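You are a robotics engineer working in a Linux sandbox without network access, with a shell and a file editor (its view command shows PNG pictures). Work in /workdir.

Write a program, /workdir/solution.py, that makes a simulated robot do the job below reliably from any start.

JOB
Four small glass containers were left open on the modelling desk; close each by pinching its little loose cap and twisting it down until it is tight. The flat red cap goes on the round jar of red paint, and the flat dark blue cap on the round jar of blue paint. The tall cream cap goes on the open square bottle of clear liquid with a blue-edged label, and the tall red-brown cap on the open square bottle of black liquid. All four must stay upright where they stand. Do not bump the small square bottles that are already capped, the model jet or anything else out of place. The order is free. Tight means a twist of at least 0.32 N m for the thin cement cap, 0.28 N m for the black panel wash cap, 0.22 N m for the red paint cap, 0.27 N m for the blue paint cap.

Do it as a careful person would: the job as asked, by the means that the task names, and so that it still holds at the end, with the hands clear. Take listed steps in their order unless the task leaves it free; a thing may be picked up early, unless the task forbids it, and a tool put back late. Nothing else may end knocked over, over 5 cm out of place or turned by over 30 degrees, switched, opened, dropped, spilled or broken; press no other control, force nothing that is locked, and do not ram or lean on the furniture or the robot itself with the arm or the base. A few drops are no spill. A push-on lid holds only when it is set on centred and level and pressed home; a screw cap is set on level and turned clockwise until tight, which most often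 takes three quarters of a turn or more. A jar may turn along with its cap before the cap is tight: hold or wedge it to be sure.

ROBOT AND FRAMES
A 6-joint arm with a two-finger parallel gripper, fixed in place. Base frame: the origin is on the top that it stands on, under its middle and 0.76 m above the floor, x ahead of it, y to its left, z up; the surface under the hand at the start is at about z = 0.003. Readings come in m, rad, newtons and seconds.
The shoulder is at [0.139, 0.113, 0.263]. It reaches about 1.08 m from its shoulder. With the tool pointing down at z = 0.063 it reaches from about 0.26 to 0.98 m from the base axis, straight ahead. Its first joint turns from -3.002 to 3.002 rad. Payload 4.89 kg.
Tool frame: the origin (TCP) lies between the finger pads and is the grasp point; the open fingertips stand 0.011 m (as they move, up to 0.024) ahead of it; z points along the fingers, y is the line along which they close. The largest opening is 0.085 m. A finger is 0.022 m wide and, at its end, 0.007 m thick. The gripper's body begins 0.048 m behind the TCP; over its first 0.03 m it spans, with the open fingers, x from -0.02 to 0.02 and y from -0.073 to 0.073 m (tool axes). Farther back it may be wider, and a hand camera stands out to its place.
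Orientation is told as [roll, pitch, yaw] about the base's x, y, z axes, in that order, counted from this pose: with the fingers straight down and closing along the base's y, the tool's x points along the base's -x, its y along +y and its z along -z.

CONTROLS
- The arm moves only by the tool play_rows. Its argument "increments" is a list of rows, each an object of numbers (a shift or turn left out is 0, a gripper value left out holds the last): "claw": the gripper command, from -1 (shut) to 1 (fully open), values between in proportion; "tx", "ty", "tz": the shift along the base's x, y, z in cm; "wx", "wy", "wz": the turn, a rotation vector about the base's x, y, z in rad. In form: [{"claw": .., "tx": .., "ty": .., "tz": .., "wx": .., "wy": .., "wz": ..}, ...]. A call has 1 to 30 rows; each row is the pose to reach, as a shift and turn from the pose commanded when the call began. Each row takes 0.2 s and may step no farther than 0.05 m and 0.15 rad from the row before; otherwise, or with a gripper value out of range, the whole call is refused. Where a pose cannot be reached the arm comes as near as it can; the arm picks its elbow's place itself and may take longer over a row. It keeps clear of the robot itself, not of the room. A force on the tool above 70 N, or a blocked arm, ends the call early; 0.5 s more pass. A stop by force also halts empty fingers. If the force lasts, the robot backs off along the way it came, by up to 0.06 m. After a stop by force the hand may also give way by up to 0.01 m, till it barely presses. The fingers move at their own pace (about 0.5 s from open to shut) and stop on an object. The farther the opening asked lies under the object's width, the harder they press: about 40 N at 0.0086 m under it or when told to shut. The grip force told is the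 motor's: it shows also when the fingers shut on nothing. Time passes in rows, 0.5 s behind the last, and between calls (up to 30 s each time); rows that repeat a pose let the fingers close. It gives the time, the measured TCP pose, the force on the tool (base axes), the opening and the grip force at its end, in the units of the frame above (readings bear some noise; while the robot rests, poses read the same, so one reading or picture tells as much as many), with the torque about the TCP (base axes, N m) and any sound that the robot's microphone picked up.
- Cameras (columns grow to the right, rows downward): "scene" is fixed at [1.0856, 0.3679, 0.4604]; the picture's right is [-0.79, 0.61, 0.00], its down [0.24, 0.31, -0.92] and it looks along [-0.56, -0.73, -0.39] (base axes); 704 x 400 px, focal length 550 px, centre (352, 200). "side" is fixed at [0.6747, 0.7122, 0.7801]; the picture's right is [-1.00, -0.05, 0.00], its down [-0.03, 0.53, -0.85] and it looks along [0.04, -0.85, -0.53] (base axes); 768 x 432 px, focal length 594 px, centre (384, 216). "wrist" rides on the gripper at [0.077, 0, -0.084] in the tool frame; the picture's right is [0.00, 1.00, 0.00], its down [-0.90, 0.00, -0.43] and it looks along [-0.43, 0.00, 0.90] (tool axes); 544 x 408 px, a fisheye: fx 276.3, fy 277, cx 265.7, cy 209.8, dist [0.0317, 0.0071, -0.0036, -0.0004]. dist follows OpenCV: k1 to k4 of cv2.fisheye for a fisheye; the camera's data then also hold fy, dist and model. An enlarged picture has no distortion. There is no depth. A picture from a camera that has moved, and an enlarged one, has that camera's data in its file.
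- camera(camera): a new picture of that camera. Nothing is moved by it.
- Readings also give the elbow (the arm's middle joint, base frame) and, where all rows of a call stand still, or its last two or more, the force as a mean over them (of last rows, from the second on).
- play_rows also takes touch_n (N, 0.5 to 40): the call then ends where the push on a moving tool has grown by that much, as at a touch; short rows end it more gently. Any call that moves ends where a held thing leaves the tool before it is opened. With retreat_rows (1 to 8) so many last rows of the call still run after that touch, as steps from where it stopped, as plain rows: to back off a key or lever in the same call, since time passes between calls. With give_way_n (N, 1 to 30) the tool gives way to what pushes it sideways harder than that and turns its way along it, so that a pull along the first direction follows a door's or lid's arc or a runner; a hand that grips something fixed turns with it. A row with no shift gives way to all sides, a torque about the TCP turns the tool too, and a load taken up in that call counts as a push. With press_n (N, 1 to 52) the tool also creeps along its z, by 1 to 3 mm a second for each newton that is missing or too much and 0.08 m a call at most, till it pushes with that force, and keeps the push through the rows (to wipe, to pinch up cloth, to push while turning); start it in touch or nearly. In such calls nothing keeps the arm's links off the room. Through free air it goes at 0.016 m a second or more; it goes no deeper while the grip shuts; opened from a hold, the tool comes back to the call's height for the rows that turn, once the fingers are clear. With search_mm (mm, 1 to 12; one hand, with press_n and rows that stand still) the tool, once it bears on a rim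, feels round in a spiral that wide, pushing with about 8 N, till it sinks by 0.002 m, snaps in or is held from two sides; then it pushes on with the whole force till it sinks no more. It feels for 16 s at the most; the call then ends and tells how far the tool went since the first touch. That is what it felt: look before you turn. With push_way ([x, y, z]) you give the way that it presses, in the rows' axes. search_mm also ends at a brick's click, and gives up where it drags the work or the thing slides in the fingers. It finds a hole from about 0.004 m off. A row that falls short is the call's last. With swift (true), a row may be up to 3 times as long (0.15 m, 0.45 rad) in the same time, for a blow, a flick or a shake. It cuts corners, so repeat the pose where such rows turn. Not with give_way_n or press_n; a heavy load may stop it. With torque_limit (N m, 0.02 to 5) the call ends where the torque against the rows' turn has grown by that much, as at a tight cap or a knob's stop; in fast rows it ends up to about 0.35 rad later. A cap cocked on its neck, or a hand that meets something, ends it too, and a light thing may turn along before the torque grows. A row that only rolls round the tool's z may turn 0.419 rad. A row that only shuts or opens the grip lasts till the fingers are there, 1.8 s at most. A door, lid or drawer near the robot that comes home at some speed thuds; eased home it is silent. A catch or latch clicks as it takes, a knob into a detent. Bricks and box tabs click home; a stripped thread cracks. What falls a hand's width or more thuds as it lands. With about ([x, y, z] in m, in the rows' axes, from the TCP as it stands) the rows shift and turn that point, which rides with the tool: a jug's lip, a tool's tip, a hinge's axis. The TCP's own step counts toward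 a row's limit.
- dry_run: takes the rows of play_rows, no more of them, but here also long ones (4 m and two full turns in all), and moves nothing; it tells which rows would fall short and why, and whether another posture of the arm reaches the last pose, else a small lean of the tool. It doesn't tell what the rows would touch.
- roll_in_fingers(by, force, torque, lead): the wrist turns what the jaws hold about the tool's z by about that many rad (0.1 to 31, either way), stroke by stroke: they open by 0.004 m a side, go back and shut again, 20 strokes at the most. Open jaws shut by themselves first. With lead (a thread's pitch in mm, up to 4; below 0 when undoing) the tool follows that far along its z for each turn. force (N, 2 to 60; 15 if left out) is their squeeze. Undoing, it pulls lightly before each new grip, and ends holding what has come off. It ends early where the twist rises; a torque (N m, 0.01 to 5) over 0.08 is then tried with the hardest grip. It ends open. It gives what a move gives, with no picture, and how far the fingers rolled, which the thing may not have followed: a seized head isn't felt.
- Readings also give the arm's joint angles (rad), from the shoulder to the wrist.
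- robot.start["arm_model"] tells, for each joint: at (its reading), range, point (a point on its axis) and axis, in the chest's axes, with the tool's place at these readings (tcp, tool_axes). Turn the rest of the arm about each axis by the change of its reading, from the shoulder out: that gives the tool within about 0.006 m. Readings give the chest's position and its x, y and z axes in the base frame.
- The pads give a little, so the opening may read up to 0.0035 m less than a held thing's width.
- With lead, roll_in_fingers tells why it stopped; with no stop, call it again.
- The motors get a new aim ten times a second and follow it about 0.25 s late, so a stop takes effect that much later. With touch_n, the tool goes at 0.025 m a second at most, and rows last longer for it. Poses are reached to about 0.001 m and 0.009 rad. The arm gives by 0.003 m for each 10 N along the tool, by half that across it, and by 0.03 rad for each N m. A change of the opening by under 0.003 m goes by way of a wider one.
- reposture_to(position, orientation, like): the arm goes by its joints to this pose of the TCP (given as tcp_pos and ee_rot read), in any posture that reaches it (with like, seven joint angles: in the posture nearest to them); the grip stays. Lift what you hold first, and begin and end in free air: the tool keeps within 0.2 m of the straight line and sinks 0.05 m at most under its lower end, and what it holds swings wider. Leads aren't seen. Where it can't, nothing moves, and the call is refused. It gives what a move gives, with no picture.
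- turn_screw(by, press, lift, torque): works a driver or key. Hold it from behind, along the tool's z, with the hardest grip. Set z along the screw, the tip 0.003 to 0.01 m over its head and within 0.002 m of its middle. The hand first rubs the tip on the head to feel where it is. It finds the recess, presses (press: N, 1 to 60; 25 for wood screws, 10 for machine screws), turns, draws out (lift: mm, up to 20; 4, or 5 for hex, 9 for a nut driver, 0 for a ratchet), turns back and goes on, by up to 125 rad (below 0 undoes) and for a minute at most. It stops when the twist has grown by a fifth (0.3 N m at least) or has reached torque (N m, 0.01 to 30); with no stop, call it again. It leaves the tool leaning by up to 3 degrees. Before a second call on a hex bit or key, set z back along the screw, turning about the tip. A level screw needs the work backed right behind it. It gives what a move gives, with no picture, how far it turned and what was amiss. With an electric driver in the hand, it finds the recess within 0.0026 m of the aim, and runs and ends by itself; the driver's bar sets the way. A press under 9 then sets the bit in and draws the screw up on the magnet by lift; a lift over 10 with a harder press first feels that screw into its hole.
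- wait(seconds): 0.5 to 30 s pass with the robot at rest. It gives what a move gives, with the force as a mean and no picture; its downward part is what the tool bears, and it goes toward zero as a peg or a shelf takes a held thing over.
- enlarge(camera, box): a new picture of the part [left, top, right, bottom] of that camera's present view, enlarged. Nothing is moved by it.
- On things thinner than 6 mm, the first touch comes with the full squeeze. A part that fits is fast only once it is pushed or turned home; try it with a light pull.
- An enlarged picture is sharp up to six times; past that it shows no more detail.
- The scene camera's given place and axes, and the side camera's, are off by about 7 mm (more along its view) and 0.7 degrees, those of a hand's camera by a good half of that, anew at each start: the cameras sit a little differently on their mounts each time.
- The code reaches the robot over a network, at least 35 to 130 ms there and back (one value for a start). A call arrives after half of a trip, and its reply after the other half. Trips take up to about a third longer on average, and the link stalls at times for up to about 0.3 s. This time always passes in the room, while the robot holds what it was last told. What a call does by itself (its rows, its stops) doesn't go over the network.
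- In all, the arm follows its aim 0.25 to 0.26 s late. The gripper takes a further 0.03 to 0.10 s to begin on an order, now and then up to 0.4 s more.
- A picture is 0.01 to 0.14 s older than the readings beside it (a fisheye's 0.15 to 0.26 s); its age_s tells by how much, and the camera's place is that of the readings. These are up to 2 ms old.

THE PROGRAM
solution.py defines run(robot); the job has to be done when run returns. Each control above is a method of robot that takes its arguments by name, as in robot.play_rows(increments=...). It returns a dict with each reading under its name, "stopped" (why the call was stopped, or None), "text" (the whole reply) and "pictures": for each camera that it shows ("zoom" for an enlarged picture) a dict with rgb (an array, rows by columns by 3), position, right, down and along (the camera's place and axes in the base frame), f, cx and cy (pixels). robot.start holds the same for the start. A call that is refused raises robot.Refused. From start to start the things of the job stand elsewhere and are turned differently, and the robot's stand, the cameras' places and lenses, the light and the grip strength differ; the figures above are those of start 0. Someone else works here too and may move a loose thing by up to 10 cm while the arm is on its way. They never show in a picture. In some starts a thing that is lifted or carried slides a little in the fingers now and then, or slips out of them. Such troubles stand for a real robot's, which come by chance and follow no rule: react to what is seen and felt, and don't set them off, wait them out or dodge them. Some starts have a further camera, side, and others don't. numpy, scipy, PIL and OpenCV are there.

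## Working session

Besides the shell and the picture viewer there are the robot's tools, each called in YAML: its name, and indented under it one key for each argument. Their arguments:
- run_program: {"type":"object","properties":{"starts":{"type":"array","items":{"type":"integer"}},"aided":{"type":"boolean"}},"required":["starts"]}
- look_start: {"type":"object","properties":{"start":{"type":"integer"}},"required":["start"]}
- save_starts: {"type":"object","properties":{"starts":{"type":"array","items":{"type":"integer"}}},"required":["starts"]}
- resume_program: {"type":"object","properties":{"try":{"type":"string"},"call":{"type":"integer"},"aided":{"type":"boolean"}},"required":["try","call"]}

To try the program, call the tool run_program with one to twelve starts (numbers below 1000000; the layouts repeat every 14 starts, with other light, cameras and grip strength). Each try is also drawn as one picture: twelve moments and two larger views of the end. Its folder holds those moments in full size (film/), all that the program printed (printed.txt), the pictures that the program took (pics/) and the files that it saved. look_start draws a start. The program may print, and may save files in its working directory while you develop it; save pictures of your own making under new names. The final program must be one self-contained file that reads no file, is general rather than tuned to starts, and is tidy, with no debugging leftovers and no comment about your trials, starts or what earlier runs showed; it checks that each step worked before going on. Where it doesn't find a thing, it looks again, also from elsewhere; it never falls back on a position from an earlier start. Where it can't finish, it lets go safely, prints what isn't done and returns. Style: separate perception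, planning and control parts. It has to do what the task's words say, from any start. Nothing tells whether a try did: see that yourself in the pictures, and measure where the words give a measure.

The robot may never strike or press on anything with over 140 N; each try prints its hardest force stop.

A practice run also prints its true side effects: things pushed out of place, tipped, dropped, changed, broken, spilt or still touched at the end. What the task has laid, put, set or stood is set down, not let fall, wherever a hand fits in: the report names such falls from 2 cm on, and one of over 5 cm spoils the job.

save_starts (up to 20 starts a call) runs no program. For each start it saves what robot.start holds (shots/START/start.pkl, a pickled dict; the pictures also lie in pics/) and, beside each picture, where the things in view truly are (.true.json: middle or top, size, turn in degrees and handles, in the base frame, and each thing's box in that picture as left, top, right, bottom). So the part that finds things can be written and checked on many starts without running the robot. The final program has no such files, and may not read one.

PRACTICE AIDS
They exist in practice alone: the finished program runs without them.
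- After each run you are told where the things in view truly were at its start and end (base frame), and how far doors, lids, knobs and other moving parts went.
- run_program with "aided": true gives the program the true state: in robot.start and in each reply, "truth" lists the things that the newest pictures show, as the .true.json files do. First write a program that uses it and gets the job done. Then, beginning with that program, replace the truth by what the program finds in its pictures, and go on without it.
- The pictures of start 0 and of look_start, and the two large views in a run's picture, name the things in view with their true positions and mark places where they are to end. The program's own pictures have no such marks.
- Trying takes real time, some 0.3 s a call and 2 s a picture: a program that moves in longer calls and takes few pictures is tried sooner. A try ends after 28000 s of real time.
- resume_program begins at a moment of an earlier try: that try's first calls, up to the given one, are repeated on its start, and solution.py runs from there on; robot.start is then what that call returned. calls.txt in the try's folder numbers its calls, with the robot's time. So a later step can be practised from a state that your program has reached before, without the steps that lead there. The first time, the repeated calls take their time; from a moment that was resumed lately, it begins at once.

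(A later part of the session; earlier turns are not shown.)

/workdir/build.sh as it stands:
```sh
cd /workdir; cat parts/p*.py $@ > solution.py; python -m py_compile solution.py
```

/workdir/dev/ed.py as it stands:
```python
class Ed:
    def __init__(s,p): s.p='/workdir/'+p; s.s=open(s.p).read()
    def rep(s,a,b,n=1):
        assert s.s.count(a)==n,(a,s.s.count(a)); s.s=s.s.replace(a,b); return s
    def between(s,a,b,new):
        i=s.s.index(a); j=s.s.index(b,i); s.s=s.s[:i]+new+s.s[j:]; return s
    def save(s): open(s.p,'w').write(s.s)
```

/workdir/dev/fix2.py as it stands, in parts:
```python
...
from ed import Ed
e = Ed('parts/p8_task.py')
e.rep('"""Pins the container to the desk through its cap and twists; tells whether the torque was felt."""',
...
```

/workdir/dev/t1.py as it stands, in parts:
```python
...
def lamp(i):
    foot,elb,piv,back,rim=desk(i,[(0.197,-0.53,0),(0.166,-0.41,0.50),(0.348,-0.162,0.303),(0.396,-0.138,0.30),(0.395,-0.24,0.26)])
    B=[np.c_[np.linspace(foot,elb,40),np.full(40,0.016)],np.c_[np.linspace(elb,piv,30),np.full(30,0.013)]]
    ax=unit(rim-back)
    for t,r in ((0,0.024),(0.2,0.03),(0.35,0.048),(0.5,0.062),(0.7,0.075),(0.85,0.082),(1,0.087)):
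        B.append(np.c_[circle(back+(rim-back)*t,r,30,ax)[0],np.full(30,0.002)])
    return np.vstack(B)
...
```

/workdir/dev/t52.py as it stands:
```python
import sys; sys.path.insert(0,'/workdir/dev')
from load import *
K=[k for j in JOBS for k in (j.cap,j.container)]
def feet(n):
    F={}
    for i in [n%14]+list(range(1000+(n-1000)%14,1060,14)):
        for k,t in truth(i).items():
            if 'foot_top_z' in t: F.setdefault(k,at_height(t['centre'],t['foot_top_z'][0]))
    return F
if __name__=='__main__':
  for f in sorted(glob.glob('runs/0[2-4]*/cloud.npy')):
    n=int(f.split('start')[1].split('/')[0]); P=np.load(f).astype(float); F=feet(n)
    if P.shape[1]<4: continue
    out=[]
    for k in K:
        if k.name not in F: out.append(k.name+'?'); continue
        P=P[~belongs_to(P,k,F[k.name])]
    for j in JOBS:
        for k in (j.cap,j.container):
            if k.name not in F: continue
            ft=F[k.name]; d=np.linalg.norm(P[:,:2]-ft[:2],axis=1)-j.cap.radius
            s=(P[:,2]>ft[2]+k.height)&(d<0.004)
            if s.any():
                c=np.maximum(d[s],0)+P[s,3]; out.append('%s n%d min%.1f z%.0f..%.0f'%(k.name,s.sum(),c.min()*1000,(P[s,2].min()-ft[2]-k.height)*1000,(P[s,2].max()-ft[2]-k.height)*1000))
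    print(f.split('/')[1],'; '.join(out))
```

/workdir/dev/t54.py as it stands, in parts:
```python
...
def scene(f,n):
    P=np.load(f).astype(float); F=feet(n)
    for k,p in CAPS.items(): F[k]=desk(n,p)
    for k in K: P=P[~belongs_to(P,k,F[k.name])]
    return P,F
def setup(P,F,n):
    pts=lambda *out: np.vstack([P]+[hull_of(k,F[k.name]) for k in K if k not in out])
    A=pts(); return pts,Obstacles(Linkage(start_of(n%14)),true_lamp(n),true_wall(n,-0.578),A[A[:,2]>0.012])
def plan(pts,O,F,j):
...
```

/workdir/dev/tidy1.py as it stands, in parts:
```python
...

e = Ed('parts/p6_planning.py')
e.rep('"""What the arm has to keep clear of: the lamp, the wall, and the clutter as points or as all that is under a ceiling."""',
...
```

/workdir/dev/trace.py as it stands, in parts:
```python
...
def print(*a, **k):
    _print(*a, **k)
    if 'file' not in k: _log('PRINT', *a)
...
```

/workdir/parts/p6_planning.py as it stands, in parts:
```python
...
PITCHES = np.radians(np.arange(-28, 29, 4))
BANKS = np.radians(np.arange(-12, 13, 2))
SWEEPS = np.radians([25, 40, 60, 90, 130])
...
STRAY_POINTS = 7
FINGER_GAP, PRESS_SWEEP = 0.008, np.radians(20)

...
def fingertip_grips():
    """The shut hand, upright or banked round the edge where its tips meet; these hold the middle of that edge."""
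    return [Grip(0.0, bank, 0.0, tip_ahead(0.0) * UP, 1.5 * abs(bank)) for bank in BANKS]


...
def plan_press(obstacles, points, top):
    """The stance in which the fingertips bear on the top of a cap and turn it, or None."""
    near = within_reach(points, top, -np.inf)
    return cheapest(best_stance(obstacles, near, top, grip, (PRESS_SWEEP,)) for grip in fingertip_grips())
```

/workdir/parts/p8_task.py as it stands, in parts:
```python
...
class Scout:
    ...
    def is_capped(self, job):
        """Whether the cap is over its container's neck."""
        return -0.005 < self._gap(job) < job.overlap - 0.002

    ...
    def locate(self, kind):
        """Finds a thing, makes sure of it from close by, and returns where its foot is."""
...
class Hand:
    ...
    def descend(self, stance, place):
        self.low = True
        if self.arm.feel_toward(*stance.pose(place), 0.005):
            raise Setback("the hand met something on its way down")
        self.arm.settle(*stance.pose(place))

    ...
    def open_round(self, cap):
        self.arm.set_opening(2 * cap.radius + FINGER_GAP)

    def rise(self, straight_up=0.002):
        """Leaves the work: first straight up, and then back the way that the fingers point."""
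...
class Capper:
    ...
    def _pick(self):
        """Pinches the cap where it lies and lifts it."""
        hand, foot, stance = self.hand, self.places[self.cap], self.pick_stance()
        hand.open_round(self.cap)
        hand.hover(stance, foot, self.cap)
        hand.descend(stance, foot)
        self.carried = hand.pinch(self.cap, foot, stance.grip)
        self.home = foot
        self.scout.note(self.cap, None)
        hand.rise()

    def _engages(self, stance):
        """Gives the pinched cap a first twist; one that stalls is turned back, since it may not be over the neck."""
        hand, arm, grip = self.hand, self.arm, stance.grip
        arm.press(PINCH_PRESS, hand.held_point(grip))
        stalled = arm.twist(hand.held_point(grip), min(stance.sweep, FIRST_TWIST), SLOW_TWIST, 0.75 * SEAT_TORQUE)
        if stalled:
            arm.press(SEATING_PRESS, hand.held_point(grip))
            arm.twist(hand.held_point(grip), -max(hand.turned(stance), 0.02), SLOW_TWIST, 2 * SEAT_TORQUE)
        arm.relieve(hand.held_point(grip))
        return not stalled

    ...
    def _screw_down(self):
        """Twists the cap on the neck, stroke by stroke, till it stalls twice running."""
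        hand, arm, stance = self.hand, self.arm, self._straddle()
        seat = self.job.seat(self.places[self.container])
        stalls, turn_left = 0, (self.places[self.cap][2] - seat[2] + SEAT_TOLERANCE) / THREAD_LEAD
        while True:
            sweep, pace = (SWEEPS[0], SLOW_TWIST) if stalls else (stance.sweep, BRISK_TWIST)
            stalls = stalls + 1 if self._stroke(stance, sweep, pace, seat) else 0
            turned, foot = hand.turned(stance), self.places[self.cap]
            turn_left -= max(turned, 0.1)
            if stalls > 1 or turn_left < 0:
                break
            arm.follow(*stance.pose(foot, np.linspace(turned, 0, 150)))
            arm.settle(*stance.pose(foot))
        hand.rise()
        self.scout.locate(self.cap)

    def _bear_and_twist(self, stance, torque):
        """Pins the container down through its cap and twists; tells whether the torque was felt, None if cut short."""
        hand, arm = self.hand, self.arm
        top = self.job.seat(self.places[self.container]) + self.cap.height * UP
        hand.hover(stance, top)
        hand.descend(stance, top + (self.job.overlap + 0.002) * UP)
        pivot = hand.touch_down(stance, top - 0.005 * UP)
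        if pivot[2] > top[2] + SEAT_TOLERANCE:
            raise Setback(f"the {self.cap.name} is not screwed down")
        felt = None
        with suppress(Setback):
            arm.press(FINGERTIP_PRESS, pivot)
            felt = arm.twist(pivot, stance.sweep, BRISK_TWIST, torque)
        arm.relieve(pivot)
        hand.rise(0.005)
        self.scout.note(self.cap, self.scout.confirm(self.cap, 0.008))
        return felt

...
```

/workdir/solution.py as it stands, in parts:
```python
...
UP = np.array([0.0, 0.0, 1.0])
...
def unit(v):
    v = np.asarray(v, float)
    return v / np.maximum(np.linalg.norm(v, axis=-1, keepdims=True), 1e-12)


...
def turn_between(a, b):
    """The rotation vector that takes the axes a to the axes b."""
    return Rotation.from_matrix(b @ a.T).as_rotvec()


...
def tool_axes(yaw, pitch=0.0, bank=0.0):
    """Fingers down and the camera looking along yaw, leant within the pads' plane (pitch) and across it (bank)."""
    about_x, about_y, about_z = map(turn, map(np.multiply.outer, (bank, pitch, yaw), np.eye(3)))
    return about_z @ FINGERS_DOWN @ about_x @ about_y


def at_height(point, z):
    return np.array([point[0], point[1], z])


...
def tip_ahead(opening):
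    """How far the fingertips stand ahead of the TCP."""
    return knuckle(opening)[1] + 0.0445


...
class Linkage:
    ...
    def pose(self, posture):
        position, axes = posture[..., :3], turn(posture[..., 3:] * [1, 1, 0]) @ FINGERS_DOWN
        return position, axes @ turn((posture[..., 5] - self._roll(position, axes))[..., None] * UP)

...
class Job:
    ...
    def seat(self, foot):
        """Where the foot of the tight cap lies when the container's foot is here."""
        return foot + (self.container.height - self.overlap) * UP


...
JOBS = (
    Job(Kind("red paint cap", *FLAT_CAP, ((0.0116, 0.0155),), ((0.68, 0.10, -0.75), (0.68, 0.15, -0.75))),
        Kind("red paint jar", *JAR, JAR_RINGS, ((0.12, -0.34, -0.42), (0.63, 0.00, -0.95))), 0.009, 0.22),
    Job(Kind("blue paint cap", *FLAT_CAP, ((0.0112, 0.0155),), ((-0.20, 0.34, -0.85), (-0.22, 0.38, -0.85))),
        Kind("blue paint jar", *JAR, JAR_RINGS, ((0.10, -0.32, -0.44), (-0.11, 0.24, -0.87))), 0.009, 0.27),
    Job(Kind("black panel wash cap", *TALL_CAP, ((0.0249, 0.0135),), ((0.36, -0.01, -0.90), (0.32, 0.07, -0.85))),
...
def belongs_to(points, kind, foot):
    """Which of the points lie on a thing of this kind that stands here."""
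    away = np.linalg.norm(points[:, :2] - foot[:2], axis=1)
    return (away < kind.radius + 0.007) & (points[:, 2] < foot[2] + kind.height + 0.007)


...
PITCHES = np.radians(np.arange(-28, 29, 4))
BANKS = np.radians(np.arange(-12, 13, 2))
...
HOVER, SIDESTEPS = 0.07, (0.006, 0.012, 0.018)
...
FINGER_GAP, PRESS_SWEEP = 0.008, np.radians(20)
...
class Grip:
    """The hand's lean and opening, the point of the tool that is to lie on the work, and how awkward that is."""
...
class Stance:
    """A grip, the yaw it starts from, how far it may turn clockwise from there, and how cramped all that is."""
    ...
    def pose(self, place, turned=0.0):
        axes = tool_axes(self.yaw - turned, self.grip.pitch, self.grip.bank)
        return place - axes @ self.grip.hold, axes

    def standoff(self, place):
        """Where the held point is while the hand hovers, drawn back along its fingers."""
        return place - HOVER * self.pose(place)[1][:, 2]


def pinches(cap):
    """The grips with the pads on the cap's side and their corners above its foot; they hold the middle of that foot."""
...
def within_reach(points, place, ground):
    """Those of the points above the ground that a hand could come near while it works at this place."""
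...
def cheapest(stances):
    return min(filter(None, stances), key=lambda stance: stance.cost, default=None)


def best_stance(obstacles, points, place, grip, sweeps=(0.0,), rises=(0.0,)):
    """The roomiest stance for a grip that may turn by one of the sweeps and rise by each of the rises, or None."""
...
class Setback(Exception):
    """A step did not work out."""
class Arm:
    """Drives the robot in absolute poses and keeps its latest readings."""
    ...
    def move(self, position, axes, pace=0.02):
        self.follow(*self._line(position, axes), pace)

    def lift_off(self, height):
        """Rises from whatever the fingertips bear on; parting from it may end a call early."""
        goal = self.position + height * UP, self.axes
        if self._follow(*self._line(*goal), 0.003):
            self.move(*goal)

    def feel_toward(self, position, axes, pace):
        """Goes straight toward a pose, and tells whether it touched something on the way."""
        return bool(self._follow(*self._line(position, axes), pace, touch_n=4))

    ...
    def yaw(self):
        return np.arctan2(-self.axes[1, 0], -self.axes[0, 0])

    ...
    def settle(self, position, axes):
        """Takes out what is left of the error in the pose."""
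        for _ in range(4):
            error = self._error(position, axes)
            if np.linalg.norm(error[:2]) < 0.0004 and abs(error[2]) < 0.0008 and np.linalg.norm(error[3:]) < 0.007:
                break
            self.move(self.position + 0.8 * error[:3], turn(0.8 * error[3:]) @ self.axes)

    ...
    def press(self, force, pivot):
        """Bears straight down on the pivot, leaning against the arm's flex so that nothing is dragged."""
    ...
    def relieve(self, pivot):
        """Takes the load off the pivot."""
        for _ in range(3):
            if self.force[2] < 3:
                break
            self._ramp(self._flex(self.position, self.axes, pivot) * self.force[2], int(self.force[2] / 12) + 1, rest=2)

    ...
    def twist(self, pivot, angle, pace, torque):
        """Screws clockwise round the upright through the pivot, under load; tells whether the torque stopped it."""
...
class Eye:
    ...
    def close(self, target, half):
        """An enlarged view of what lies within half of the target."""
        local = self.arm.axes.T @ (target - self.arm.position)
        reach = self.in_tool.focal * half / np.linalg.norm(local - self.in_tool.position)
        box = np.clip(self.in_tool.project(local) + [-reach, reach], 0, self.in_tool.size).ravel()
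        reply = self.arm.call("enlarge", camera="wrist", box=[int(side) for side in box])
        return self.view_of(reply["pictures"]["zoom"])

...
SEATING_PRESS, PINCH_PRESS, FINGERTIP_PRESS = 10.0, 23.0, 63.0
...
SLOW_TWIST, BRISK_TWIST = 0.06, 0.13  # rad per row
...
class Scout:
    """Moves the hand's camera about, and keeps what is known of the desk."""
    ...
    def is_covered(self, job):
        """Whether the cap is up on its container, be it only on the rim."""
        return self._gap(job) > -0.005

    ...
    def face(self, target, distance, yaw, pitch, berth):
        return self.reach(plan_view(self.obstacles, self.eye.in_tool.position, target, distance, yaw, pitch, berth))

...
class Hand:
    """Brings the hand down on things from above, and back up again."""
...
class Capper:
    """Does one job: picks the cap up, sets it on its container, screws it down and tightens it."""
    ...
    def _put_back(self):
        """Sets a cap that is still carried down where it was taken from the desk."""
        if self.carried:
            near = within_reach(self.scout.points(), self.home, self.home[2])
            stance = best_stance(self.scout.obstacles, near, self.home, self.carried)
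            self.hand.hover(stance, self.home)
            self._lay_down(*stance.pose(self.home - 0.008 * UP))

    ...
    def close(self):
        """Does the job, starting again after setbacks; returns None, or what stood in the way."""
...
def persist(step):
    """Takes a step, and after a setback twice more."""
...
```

View /workdir/tmp/a.png

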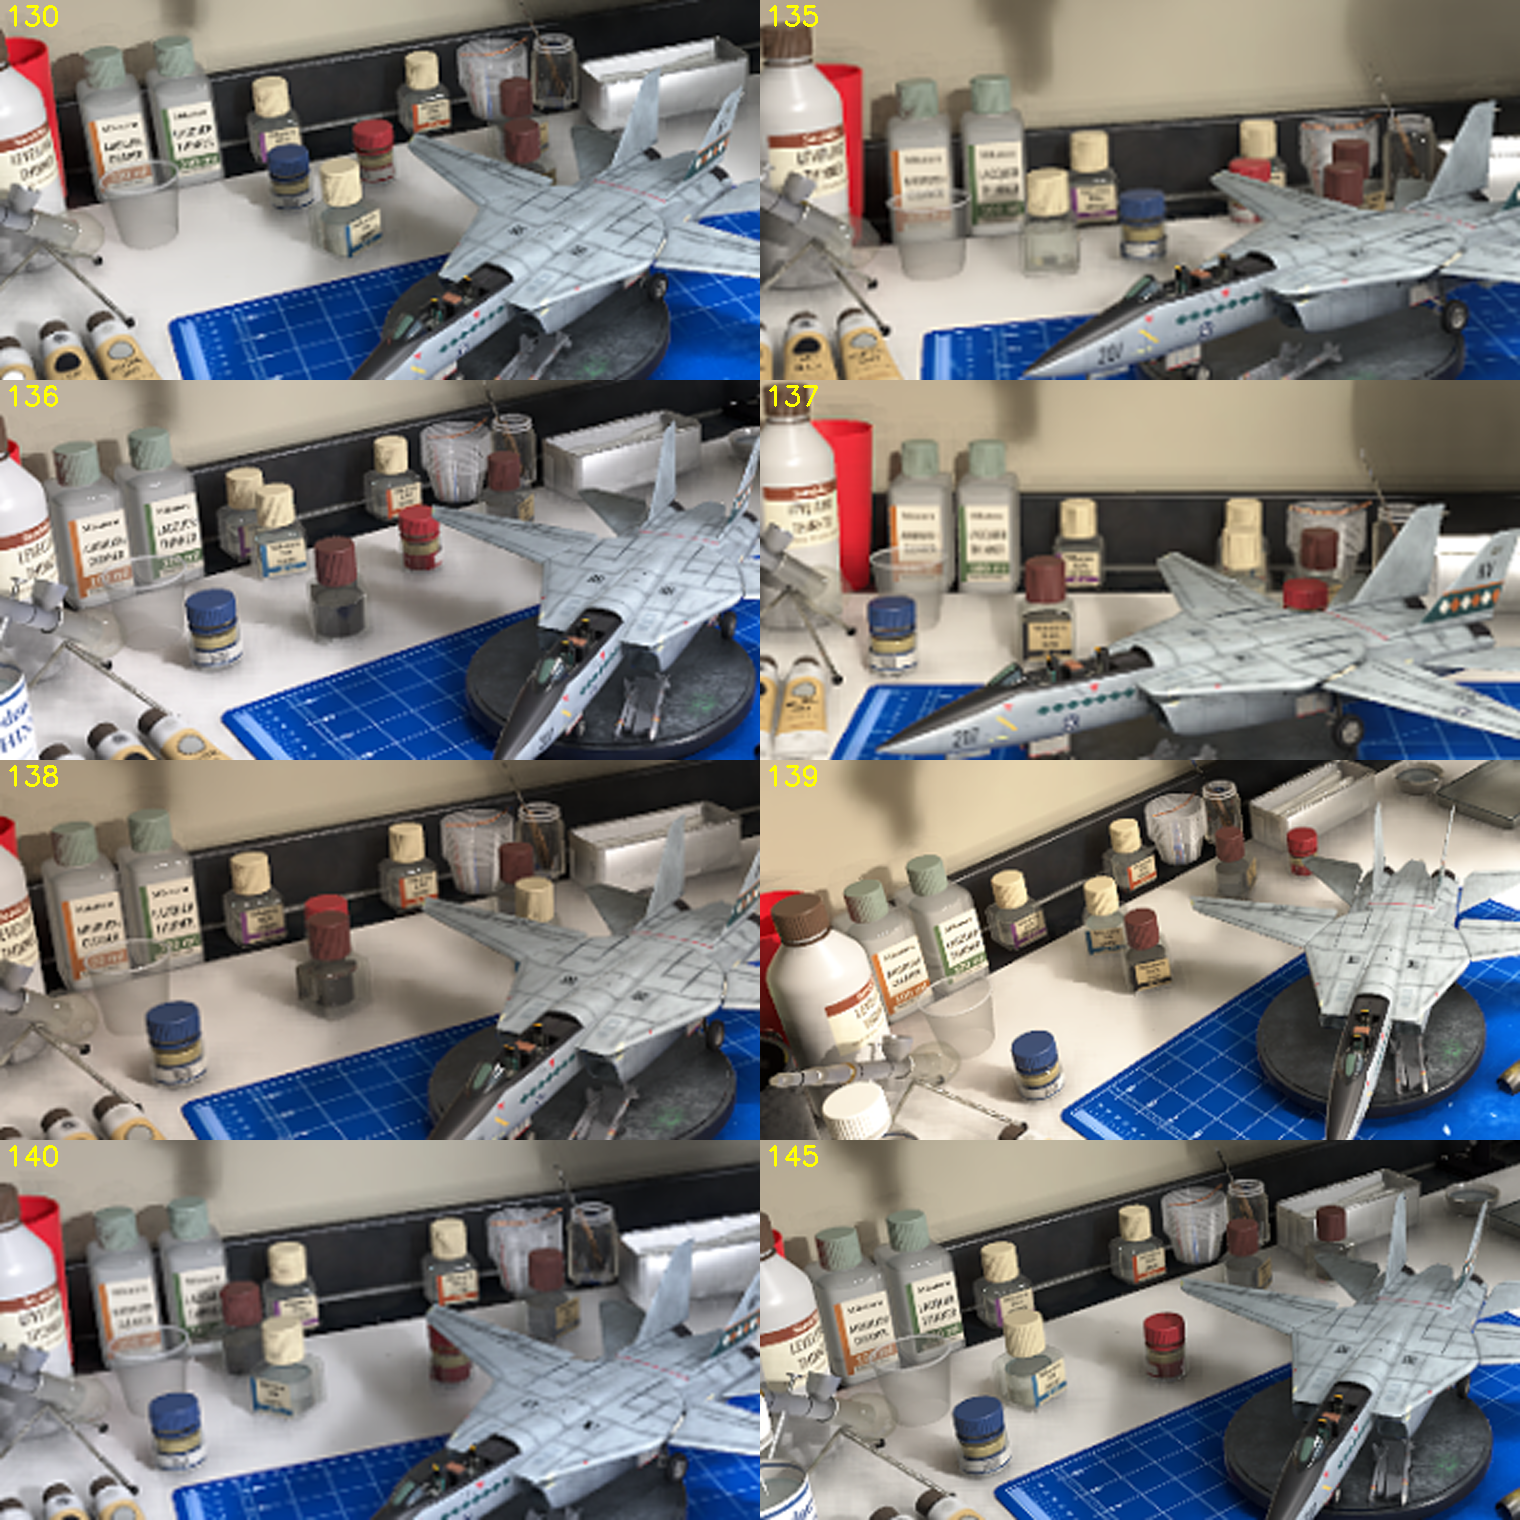

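View /workdir/tmp/b.png

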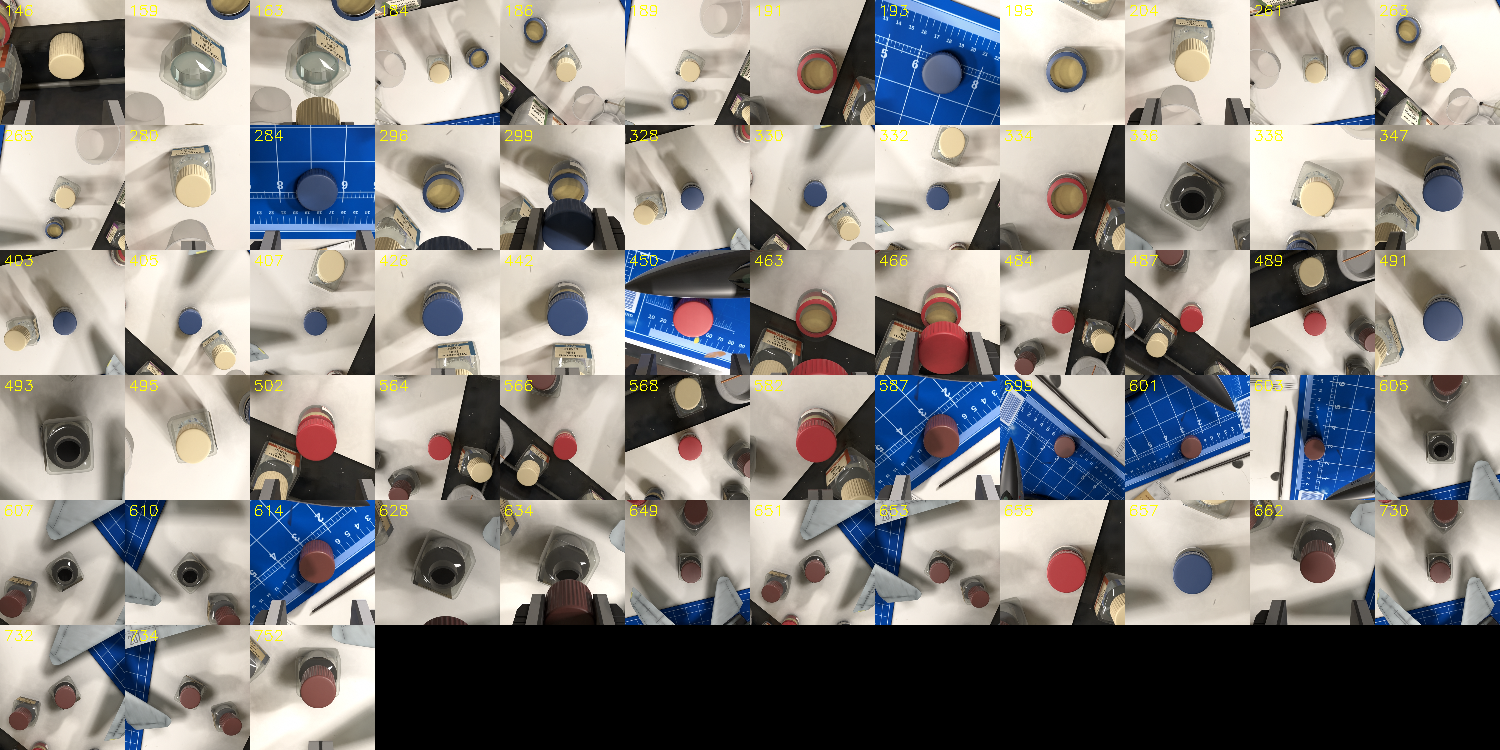

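```bash
cd /workdir; sed -n 484,489p runs/048_start130/calls.txt; cat > dev/e61.py <<'EOF'


class _Restarted:
    def __init__(self, robot, start): self._robot, self.start, self.Refused = robot, start, robot.Refused
    def __getattr__(self, name): return getattr(self._robot, name)


def run(robot):
    global SIDESTEPS
    np.set_printoptions(precision=1, suppress=True, linewidth=200)
    arm = Arm(robot); arm.opening = 0.0
    pitch = min(PITCHES, key=lambda p: np.linalg.norm(tool_axes(arm.yaw(), p) - arm.axes))
    grip = next(g for g in pinches(JOBS[0].cap) if g.pitch == pitch)
    print("pitch", np.degrees(pitch), arm.width, arm.position)
    arm.move(arm.position + 0.12 * UP, arm.axes); arm.move(np.array([0.66, -0.25, 0.30]), tool_axes(arm.yaw()))
    start, pictures = dict(robot.start), {}
    for name in ("scene", "side", "wrist"):
        reply = robot.camera(camera=name); pictures[name] = reply["pictures"][name]
    start.update({k: reply[k] for k in ("tcp_pos", "ee_rot", "force", "width")}, pictures=pictures)
    scout = Scout(Arm(_Restarted(robot, start))); hand = Hand(scout); capper = Capper(hand, JOBS[0])
    def report(tag):
        scout.face(scout.mat - [0, 0.1, 0], 0.37, scout.lamp[2], 0.0, 0.03)
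        T = {t["name"]: (t["centre"], t.get("yaw")) for c in ("wrist", "scene") for t in robot.camera(camera=c)["truth"]}
        print(tag, [(k, T.get(k)) for k in ("model jet", "starboard wing", "red paint jar", "red paint cap")], "width", scout.arm.width, flush=True)
    persist(scout.survey)
    capper.carried, capper.home = grip, np.array([0.85, -0.04, 0.005]); capper._put_back()
    report("cap put back")
    inner = plan_way_in
    def logged(obstacles, points, stance, cap, rim):
        way = inner(obstacles, points, stance, cap, rim)
        print("way", way and (np.array(way) - rim).ravel() * 1000, "stance", np.degrees([stance.yaw, stance.grip.pitch, stance.sweep]), stance.cost, flush=True)
        return way
    globals()["plan_way_in"] = logged
    print("as it is:", capper.close()); report("after")
    if not scout.is_covered(JOBS[0]):
        SIDESTEPS = (0.006, 0.012, 0.018, 0.024)
        print("with a longer sidestep:", capper.close()); report("after")
EOF
sh build.sh dev/e61.py; python -c "import ast;ast.parse(open('solution.py').read())"
```

```text
484 1051.0 s play_rows
485 1052.1 s play_rows
486 1053.1 s play_rows
487 1053.3 s enlarge
488 1056.1 s play_rows
489 1056.2 s enlarge
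```

resume_program:
  try: "048_start130"
  call: 487
  aided: true

```text
start 130: the program crashed; ended at 1059 s after 5 calls; force stops 0; side effects: red paint/cap is still touched; picture: runs/051_start130/film.png
truly, at the start (base frame, m): black panel wash middle [0.677, -0.354, 0.028], turned -159.0 degrees; thin cement middle [0.818, -0.352, 0.028], turned -160.0 degrees; red paint jar middle [0.767, -0.444, 0.024], turned 127.0 degrees; blue paint jar middle [0.838, -0.427, 0.024], turned 170.0 degrees; grey panel wash middle [0.65, -0.43, 0.028], turned -150.0 degrees; desk lamp shade middle [0.445, -0.19, 0.283], turned to 0.0 degrees (shut 0.0, open 45.0); port wing middle [0.617, -0.087, 0.072], turned -138.0 degrees; cockpit canopy middle [0.69, -0.045, 0.012], turned 172.0 degrees; port tailplane middle [0.569, -0.177, 0.061], turned to 0.0 degrees (shut 0.0, open 16.0); port wheel middle [0.663, -0.144, 0.035], turned -150.0 degrees; masking marker middle [0.393, -0.073, 0.009], turned -180.0 degrees; model jet middle [0.736, -0.16, 0.075], turned -150.0 degrees; missile pylon middle [0.77, -0.105, 0.031], turned -136.0 degrees; lid middle [0.343, -0.093, 0.009], turned 179.0 degrees; work mat middle [0.729, -0.148, 0.004], turned 180.0 degrees; turntable plate middle [0.747, -0.162, 0.02], turned to -0.0 degrees (shut 0.0, open 360.0)
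truly, at the end (base frame, m): black panel wash middle [0.677, -0.354, 0.028], turned -159.0 degrees; thin cement middle [0.823, -0.345, 0.028], turned -148.0 degrees; red paint jar middle [0.751, -0.371, 0.024], turned 129.0 degrees; blue paint jar middle [0.84, -0.427, 0.024], turned 148.0 degrees; grey panel wash middle [0.65, -0.43, 0.028], turned -150.0 degrees; red paint cap middle [0.663, -0.249, 0.278], turned -119.0 degrees; desk lamp shade middle [0.445, -0.19, 0.283], turned to 0.0 degrees (shut 0.0, open 45.0); starboard tailplane middle [0.639, -0.296, 0.061], turned to 0.0 degrees (shut 0.0, open 16.0); starboard wing middle [0.74, -0.299, 0.072], turned 18.0 degrees; model jet middle [0.736, -0.16, 0.075], turned -150.0 degrees; port tailplane middle [0.569, -0.177, 0.061], turned to 0.0 degrees (shut 0.0, open 16.0); port wing middle [0.617, -0.087, 0.072], turned -138.0 degrees; port wheel middle [0.663, -0.144, 0.035], turned -150.0 degrees; grey panel wash cap middle [0.65, -0.43, 0.056], turned -150.0 degrees; thin cement cap middle [0.823, -0.345, 0.056], turned -180.0 degrees; turntable plate middle [0.747, -0.162, 0.02], turned to -0.0 degrees (shut 0.0, open 360.0)
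truly, parts that move: desk lamp shade turns from 0 (shut) to 45 (open) degrees: 0 at the start, 0 to 0 on the way, 0 at the end; port tailplane turns from 0 (shut) to 16 (open) degrees: 0 at the start, 0 to 0 on the way, 0 at the end; turntable plate turns from 0 (shut) to 360 (open) degrees: -0 at the start, -0 to -0 on the way, -0 at the end; starboard tailplane turns from 0 (shut) to 16 (open) degrees: 0 at the start, 0 to 0 on the way, 0 at the end
pitch -8.0 0.0302 [ 0.8 -0.4  0.1]
Traceback (most recent call last):
  File "solution.py", line 1785, in run
    start.update({k: reply[k] for k in ("tcp_pos", "ee_rot", "force", "width")}, pictures=pictures)
                     ~~~~~^^^
KeyError: 'tcp_pos'
```

```bash
cd /workdir; cp tmp/final_v4.py solution.py; cat > dev/t57.py <<'EOF'
from t54 import *
n=130; P,F=scene('runs/048_start130/cloud.npy',n); j=JOBS[0]
for q in (JOBS[1],JOBS[3]): F[q.cap.name]=q.seat(F[q.container.name])
for xy in ((0.751,-0.371),(0.752,-0.370),(0.750,-0.372),(0.757,-0.374),(0.748,-0.365),(0.739,-0.365),(0.766,-0.365),(0.775,-0.347),(0.766,-0.356)):
    F[j.container.name]=f=np.array([*xy,0.003]); pts,O=setup(P[~belongs_to(P,j.container,f)],F,n)
    top=j.seat(f)+j.cap.height*UP; near=within_reach(pts(j.cap,j.container),top,-np.inf); out=[]
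    for e in (0,0.002,0.003,0.004,0.006):
        s=cheapest(best_stance(O,near,top,Grip(0.0,b,0.0,tip_ahead(0.0)*UP-np.sign(b)*e*tool_axes(0.0,0.0,b)[1],0),(PRESS_SWEEP,)) for b in BANKS)
        out.append('e%.0f:%s'%(e*1000,s and '%.1f(b%.0f)'%(4/(s.cost-0.25/PRESS_SWEEP),np.degrees(s.grip.bank))))
    print(xy,*out,'|',plan(pts,O,F,j) if xy==(0.751,-0.371) else '',flush=True)
EOF
python dev/t57.py
```

```text
(0.751, -0.371) e0:None e2:None e3:None e4:None e6:3.2(b-12) | pick27 in5 SIDE[ -9. -16.] NOPRESS
(0.752, -0.37) e0:None e2:None e3:None e4:None e6:2.0(b-12) | 
(0.75, -0.372) e0:None e2:None e3:1.6(b-12) e4:2.5(b-12) e6:4.5(b-12) | 
(0.757, -0.374) e0:None e2:1.6(b-12) e3:2.5(b-12) e4:3.5(b-12) e6:5.5(b-12) | 
(0.748, -0.365) e0:None e2:None e3:None e4:None e6:None | 
(0.739, -0.365) e0:None e2:3.3(b-12) e3:4.3(b-12) e4:5.3(b-12) e6:7.2(b-12) | 
(0.766, -0.365) e0:None e2:None e3:None e4:1.9(b-12) e6:3.9(b-12) | 
(0.775, -0.347) e0:None e2:None e3:None e4:None e6:3.2(b-12) | 
(0.766, -0.356) e0:None e2:None e3:None e4:None e6:None | 
```

```bash
cd /workdir; cat > dev/e60.py <<'EOF'


def run(robot):
    np.set_printoptions(precision=1, suppress=True, linewidth=200)
    arm = Arm(robot); arm.opening = 0.0
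    def look():
        T = {t["name"]: t for t in robot.camera(camera="wrist")["truth"]}
        return T.get("red paint cap"), T.get("red paint jar")
    def load_at(top, zero):
        r = robot.wait(seconds=0.5); F, M = np.array(r["force"]), np.array(r["ft_torque"]) - zero
        h = top[2] - arm.position[2]
        return arm.position[:2] + np.array([h * F[0] - M[1], M[0] + h * F[1]]) / F[2] - top[:2]
    cap, jar = look()
    for b, yaw in ((12, 0), (16, 15), (20, 15), (24, 75), (28, 85)):
        for limit in (0.24, 0.285):
            top = at_height(cap["centre"], 0.049)
            g = Grip(0.0, np.radians(b), 0.0, tip_ahead(0.0) * UP, 0.0)
            s = Stance(g, np.radians(yaw), PRESS_SWEEP, 0); lean = unit(at_height(-s.pose(top)[1][:, 2], 0))[:2]
            try:
                arm.move(*s.pose(s.standoff(top))); arm.settle(*s.pose(s.standoff(top)))
                arm.feel_toward(*s.pose(top + 0.011 * UP), 0.005); arm.settle(*s.pose(top + 0.011 * UP))
                zero = np.array(robot.wait(seconds=0.5)["ft_torque"])
                hit = arm.feel_toward(*s.pose(top - 0.005 * UP), 0.0015)
                pivot = arm.position + arm.axes @ g.hold
                print(f"b{b} L{limit} touch", hit, "%.1f" % ((pivot - top)[2] * 1000), end=" ")
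                for force in (20, 42, FINGERTIP_PRESS):
                    arm.press(force, pivot); off = load_at(top, zero) @ lean
                    print("| %.0fN load %.1f" % (arm.force[2], off * 1000), end=" ")
                    if abs(off) > 0.011 or np.linalg.norm(arm.force[:2]) > 7:
                        raise Setback("guard")
                print((arm.position + arm.axes @ g.hold - top) * 1000, end=" ")
                felt = arm.twist(pivot, PRESS_SWEEP, BRISK_TWIST, limit)
                print("FELT" if felt else "no", "turned %.0f" % -np.degrees(turn_between(s.pose(top)[1], arm.axes)[2]), end=" ")
            except Setback as setback:
                print("SETBACK", str(setback)[:60], arm.force, end=" ")
            arm.relieve(arm.position + arm.axes @ g.hold); arm.lift_off(0.005)
            arm.move(arm.position - HOVER * arm.axes[:, 2], arm.axes)
            c, j = look(); cap = c or cap
            print("cap", cap["centre"], cap["yaw"], "jar", j and (j["yaw"], j["tilt"]), flush=True)
            if cap["centre"][2] < 0.04:
                return
EOF
sh build.sh dev/e60.py; python -c "import ast;ast.parse(open('solution.py').read())"
```

```text
(no output)
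```

resume_program:
  try: "048_start129"
  call: 349
  aided: true

```text
start 129: the program ran to its end; ended at 1132 s after 246 calls; force stops 0; side effects: none; picture: runs/052_start129/film.png
truly, at the start (base frame, m): black panel wash middle [0.785, -0.346, 0.028], turned -176.0 degrees; thin cement middle [0.828, -0.405, 0.028], turned 58.0 degrees; red paint jar middle [0.758, -0.451, 0.024], turned -13.0 degrees; blue paint jar middle [0.939, -0.112, 0.024], turned 7.0 degrees; grey panel wash middle [0.6, -0.43, 0.028], turned -150.0 degrees; desk lamp shade middle [0.395, -0.19, 0.283], turned to 0.0 degrees (shut 0.0, open 45.0); starboard tailplane middle [0.589, -0.296, 0.061], turned to 0.0 degrees (shut 0.0, open 16.0); port tailplane middle [0.519, -0.177, 0.061], turned to 0.0 degrees (shut 0.0, open 16.0); starboard wing middle [0.69, -0.298, 0.072], turned 18.0 degrees; grey panel wash cap middle [0.6, -0.43, 0.056], turned -150.0 degrees; model jet middle [0.686, -0.159, 0.075], turned -150.0 degrees; port wing middle [0.567, -0.087, 0.072], turned -138.0 degrees; pipette middle [0.449, -0.443, 0.031], turned 107.0 degrees; desk lamp arm middle [0.204, -0.402, 0.309], turned to 0.0 degrees (shut 0.0, open 75.0); pipette middle [0.444, -0.444, 0.039], turned 135.0 degrees; pipette middle [0.445, -0.45, 0.027], turned -93.0 degrees
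truly, at the end (base frame, m): black panel wash middle [0.785, -0.346, 0.028], turned -176.0 degrees; thin cement middle [0.826, -0.402, 0.028], turned 58.0 degrees; red paint jar middle [0.768, -0.447, 0.024], turned -71.0 degrees; blue paint jar middle [0.939, -0.112, 0.024], turned 7.0 degrees; grey panel wash middle [0.6, -0.43, 0.028], turned -150.0 degrees; red paint cap middle [0.768, -0.447, 0.042], turned 21.0 degrees; decal softener cap middle [0.78, -0.53, 0.053], turned -180.0 degrees; thin cement cap middle [0.826, -0.402, 0.056], turned 79.0 degrees; quick cement cap middle [0.65, -0.53, 0.053], turned -180.0 degrees; grey panel wash cap middle [0.6, -0.43, 0.056], turned -150.0 degrees; lacquer thinner cap middle [0.85, -0.526, 0.103], turned -180.0 degrees; decal softener middle [0.78, -0.53, 0.025], turned 180.0 degrees; quick cement middle [0.65, -0.53, 0.025], turned 180.0 degrees; starboard wing middle [0.69, -0.298, 0.072], turned 18.0 degrees; lacquer thinner middle [0.85, -0.526, 0.05], turned 180.0 degrees; copper wire middle [0.581, -0.532, 0.061], turned -176.0 degrees
truly, parts that move: desk lamp shade turns from 0 (shut) to 45 (open) degrees: 0 at the start, 0 to 0 on the way, 0 at the end; starboard tailplane turns from 0 (shut) to 16 (open) degrees: 0 at the start, 0 to 0 on the way, 0 at the end; port tailplane turns from 0 (shut) to 16 (open) degrees: 0 at the start, 0 to 0 on the way, 0 at the end; desk lamp arm turns from 0 (shut) to 75 (open) degrees: 0 at the start, 0 to 0 on the way, 0 at the end; starboard wing spar turns from 48 (shut) to 0 (open) degrees: 0 at the start, 0 to 0 on the way, 0 at the end
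b12 L0.24 touch True -0.2 | 19N load 1.7 | 41N load 2.4 | 63N load 0.9 [-0.1 -0.9 -1.8] FELT turned 2 cap [0.758, -0.449, 0.042] 67.0 jar (-26.0, 0)
b12 L0.285 touch True 0.1 | 19N load 4.4 | 41N load 2.7 | 62N load 1.6 [ 0.2 -0.4 -1.9] FELT turned 4 cap [0.759, -0.449, 0.042] 61.0 jar (-31.0, 0)
b16 L0.24 touch True 0.1 | 19N load 3.6 | 41N load 3.5 | 62N load 1.7 [ 0.6 -0.3 -1.7] FELT turned 2 cap [0.759, -0.448, 0.042] 58.0 jar (-34.0, 0)
b16 L0.285 touch True 0.1 | 18N load 5.0 | 42N load 1.9 | 63N load 1.6 [ 0.3 -0.6 -1.7] FELT turned 3 cap [0.759, -0.448, 0.042] 54.0 jar (-39.0, 0)
b20 L0.24 touch True 0.4 | 20N load 1.8 | 40N load 3.5 | 62N load 2.8 [ 0.5  0.1 -1.4] FELT turned 2 cap [0.759, -0.448, 0.042] 50.0 jar (-43.0, 0)
b20 L0.285 touch True 0.5 | 18N load 2.9 | 40N load 3.0 | 62N load 2.6 [ 0.7 -0.1 -1.5] FELT turned 13 cap [0.76, -0.449, 0.042] 37.0 jar (-55.0, 0)
b24 L0.24 touch True 0.8 | 20N load 7.5 | 40N load 3.3 | 62N load 3.7 [-0.2 -0.4 -1.5] FELT turned 2 cap [0.761, -0.449, 0.042] 34.0 jar (-58.0, 0)
b24 L0.285 touch True 0.7 | 19N load 4.7 | 42N load 3.1 | 62N load 2.6 [ 0.4 -0.5 -1.3] FELT turned 5 cap [0.764, -0.449, 0.042] 28.0 jar (-64.0, 0)
b28 L0.24 touch True 1.2 | 18N load 3.7 | 41N load 2.6 | 62N load 2.4 [ 0.6 -0.2 -1.3] FELT turned 2 cap [0.765, -0.447, 0.042] 26.0 jar (-66.0, 0)
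b28 L0.285 touch True 1.0 | 18N load 3.2 | 41N load 3.2 | 64N load 2.0 [ 0.6 -0.8 -1.2] FELT turned 4 cap [0.768, -0.447, 0.042] 21.0 jar (-71.0, 0)
```

```bash
cd /workdir; cp -r parts old/parts_v4; python - <<'EOF'
import sys; sys.path.insert(0,'dev')
from ed import Ed
e=Ed('parts/p6_planning.py')
e.rep('BANKS = np.radians(np.arange(-12, 13, 2))','BANKS, STEEP_BANK = np.radians(np.arange(-28, 29, 2)), np.radians(12)')
e.rep('FINGER_GAP, PRESS_SWEEP = 0.008, np.radians(20)','FINGER_GAP, PRESS_RISE, PRESS_SWEEP = 0.008, 0.005, np.radians(20)')
e.rep('''    return [Grip(0.0, bank, 0.0, tip_ahead(0.0) * UP, 1.5 * abs(bank)) for bank in BANKS]
''','''    return [Grip(0.0, bank, 0.0, tip_ahead(0.0) * UP, 1.5 * abs(bank) + 8 * max(abs(bank) - STEEP_BANK, 0))
            for bank in BANKS]
''')
e.rep('''    return cheapest(best_stance(obstacles, near, top, grip, (PRESS_SWEEP,)) for grip in fingertip_grips())
''','''    return cheapest(best_stance(obstacles, near, top, grip, (PRESS_SWEEP,), (0.0, PRESS_RISE))
                    for grip in fingertip_grips())
''')
e.save()
e=Ed('parts/p8_task.py')
e.rep('''        hand.open_round(self.cap)
        hand.rise()
        self.scout.locate(self.cap)
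        if not self.scout.is_capped(self.job):
            raise Setback(f"the {self.cap.name} does not sit on the neck")
''','''        hand.open_round(self.cap)
        self._inspect()
''')
e.rep('''    def _engages(self, stance):''','''    def _inspect(self):
        """Draws the hand back and makes sure that the cap sits on the neck."""
        self.hand.rise()
        self.scout.locate(self.cap)
        if not self.scout.is_capped(self.job):
            raise Setback(f"the {self.cap.name} does not sit on the neck")

    def _engages(self, stance):''')
e.rep('''            arm.settle(*stance.pose(foot))
        hand.rise()
        self.scout.locate(self.cap)
''','''            arm.settle(*stance.pose(foot))
        self._inspect()
''')
e.rep('''        hand.descend(stance, top + (self.job.overlap + 0.002) * UP)
''','''        hand.descend(stance, self.places[self.cap] + (self.cap.height + PRESS_RISE) * UP)
''')
e.rep('hand.rise(0.005)','hand.rise(PRESS_RISE)')
e.save()
EOF
sh build.sh; python dev/lint.py | tail -3
cat > dev/t58.py <<'EOF'
from t54 import *
def old_press(O,points,top):
    near=within_reach(points,top,-np.inf)
    return cheapest(best_stance(O,near,top,g,(PRESS_SWEEP,)) for g in fingertip_grips() if abs(g.bank)<0.211)
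d=lambda s: 'None' if s is None else 'b%.0f/%.1f'%(np.degrees(abs(s.grip.bank)),4/(s.cost-s.grip.cost-0.25/PRESS_SWEEP))
if sys.argv[1]=='a':
  for f in sorted(glob.glob('runs/04[38]*/cloud.npy'))+['runs/040_start117/cloud.npy','runs/029_start103/cloud.npy']:
    n=int(f.split('start')[1].split('/')[0]); P,F=scene(f,n)
    for q in JOBS: F[q.cap.name]=q.seat(F[q.container.name])
    pts,O=setup(P,F,n); out=[]
    for j in JOBS:
        top=F[j.cap.name]+j.cap.height*UP; Q=pts(j.cap,j.container); out.append(d(old_press(O,Q,top))+'>'+d(plan_press(O,Q,top)))
    print(n,n%14,*out,flush=True)
else:
  n=130; P,F=scene('runs/048_start130/cloud.npy',n); j=JOBS[0]
  for xy in ((0.751,-0.371),(0.750,-0.372),(0.757,-0.374),(0.748,-0.374),(0.739,-0.365),(0.766,-0.365),(0.775,-0.347),(0.775,-0.356),(0.730,-0.356),(0.766,-0.374)):
    F[j.container.name]=f=np.array([*xy,0.003]); pts,O=setup(P[~belongs_to(P,j.container,f)],F,n)
    top=j.seat(f)+j.cap.height*UP; Q=pts(j.cap,j.container); print(xy,d(old_press(O,Q,top)),'>',d(plan_press(O,Q,top)),flush=True)
EOF
(OMP_NUM_THREADS=1 timeout 400 python dev/t58.py a > tmp/o1.txt 2>&1 &  OMP_NUM_THREADS=1 timeout 400 python dev/t58.py b > tmp/o2.txt 2>&1; wait); cat tmp/o1.txt tmp/o2.txt | cut -c1-150
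```

```text
lines 1772 over 120: 0 max 120
121 9 b0/12.0>b0/12.0 b0/12.0>b0/12.0 b0/12.0>b0/12.0 b0/12.0>b0/12.0
122 10 b0/12.0>b0/12.0 b4/12.0>b4/12.0 b0/12.0>b0/12.0 b2/12.0>b2/12.0
123 11 b2/12.0>b2/12.0 b2/10.4>b2/10.4 b0/12.0>b0/12.0 b0/12.0>b0/12.0
124 12 b0/12.0>b0/12.0 b2/10.4>b2/10.4 b0/12.0>b0/12.0 b0/12.0>b0/12.0
125 13 b4/11.9>b4/11.9 b4/12.0>b4/12.0 b0/12.0>b0/12.0 b0/12.0>b0/12.0
126 0 b0/10.2>b0/10.2 b2/10.4>b2/10.4 b2/12.0>b2/12.0 b0/12.0>b0/12.0
127 1 b0/12.0>b0/12.0 b4/12.0>b4/12.0 b0/12.0>b0/12.0 b0/12.0>b0/12.0
128 2 b0/12.0>b0/12.0 b2/10.6>b2/10.6 b0/12.0>b0/12.0 b2/12.0>b2/12.0
129 3 b0/12.0>b0/12.0 b0/12.0>b0/12.0 b0/12.0>b0/12.0 b0/12.0>b0/12.0
130 4 b0/12.0>b0/12.0 b8/12.0>b8/12.0 b0/12.0>b0/12.0 b0/12.0>b0/12.0
131 5 b0/4.9>b0/4.9 b2/10.5>b2/10.5 b6/12.0>b6/12.0 b0/12.0>b0/12.0
132 6 b0/12.0>b0/12.0 b4/12.0>b4/12.0 b0/12.0>b0/12.0 b0/12.0>b0/12.0
133 7 b8/12.0>b8/12.0 b2/10.7>b2/10.7 b0/12.0>b0/12.0 b0/12.0>b0/12.0
134 8 b0/12.0>b0/12.0 b2/10.5>b2/10.5 b2/12.0>b2/12.0 b0/12.0>b0/12.0
117 5 b0/4.1>b0/4.1 b2/10.5>b2/10.5 b6/12.0>b6/12.0 b0/12.0>b0/12.0
103 5 b0/4.6>b0/4.6 b2/10.5>b2/10.5 b6/12.0>b6/12.0 b0/12.0>b0/12.0
(0.751, -0.371) None > None
(0.75, -0.372) None > None
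(0.757, -0.374) None > None
(0.748, -0.374) None > b22/1.7
(0.739, -0.365) None > b20/2.0
(0.766, -0.365) None > None
(0.775, -0.347) None > None
(0.775, -0.356) b12/1.6 > b16/1.6
(0.73, -0.356) b12/4.6 > b0/3.4
(0.766, -0.374) b0/2.5 > b0/2.5
```

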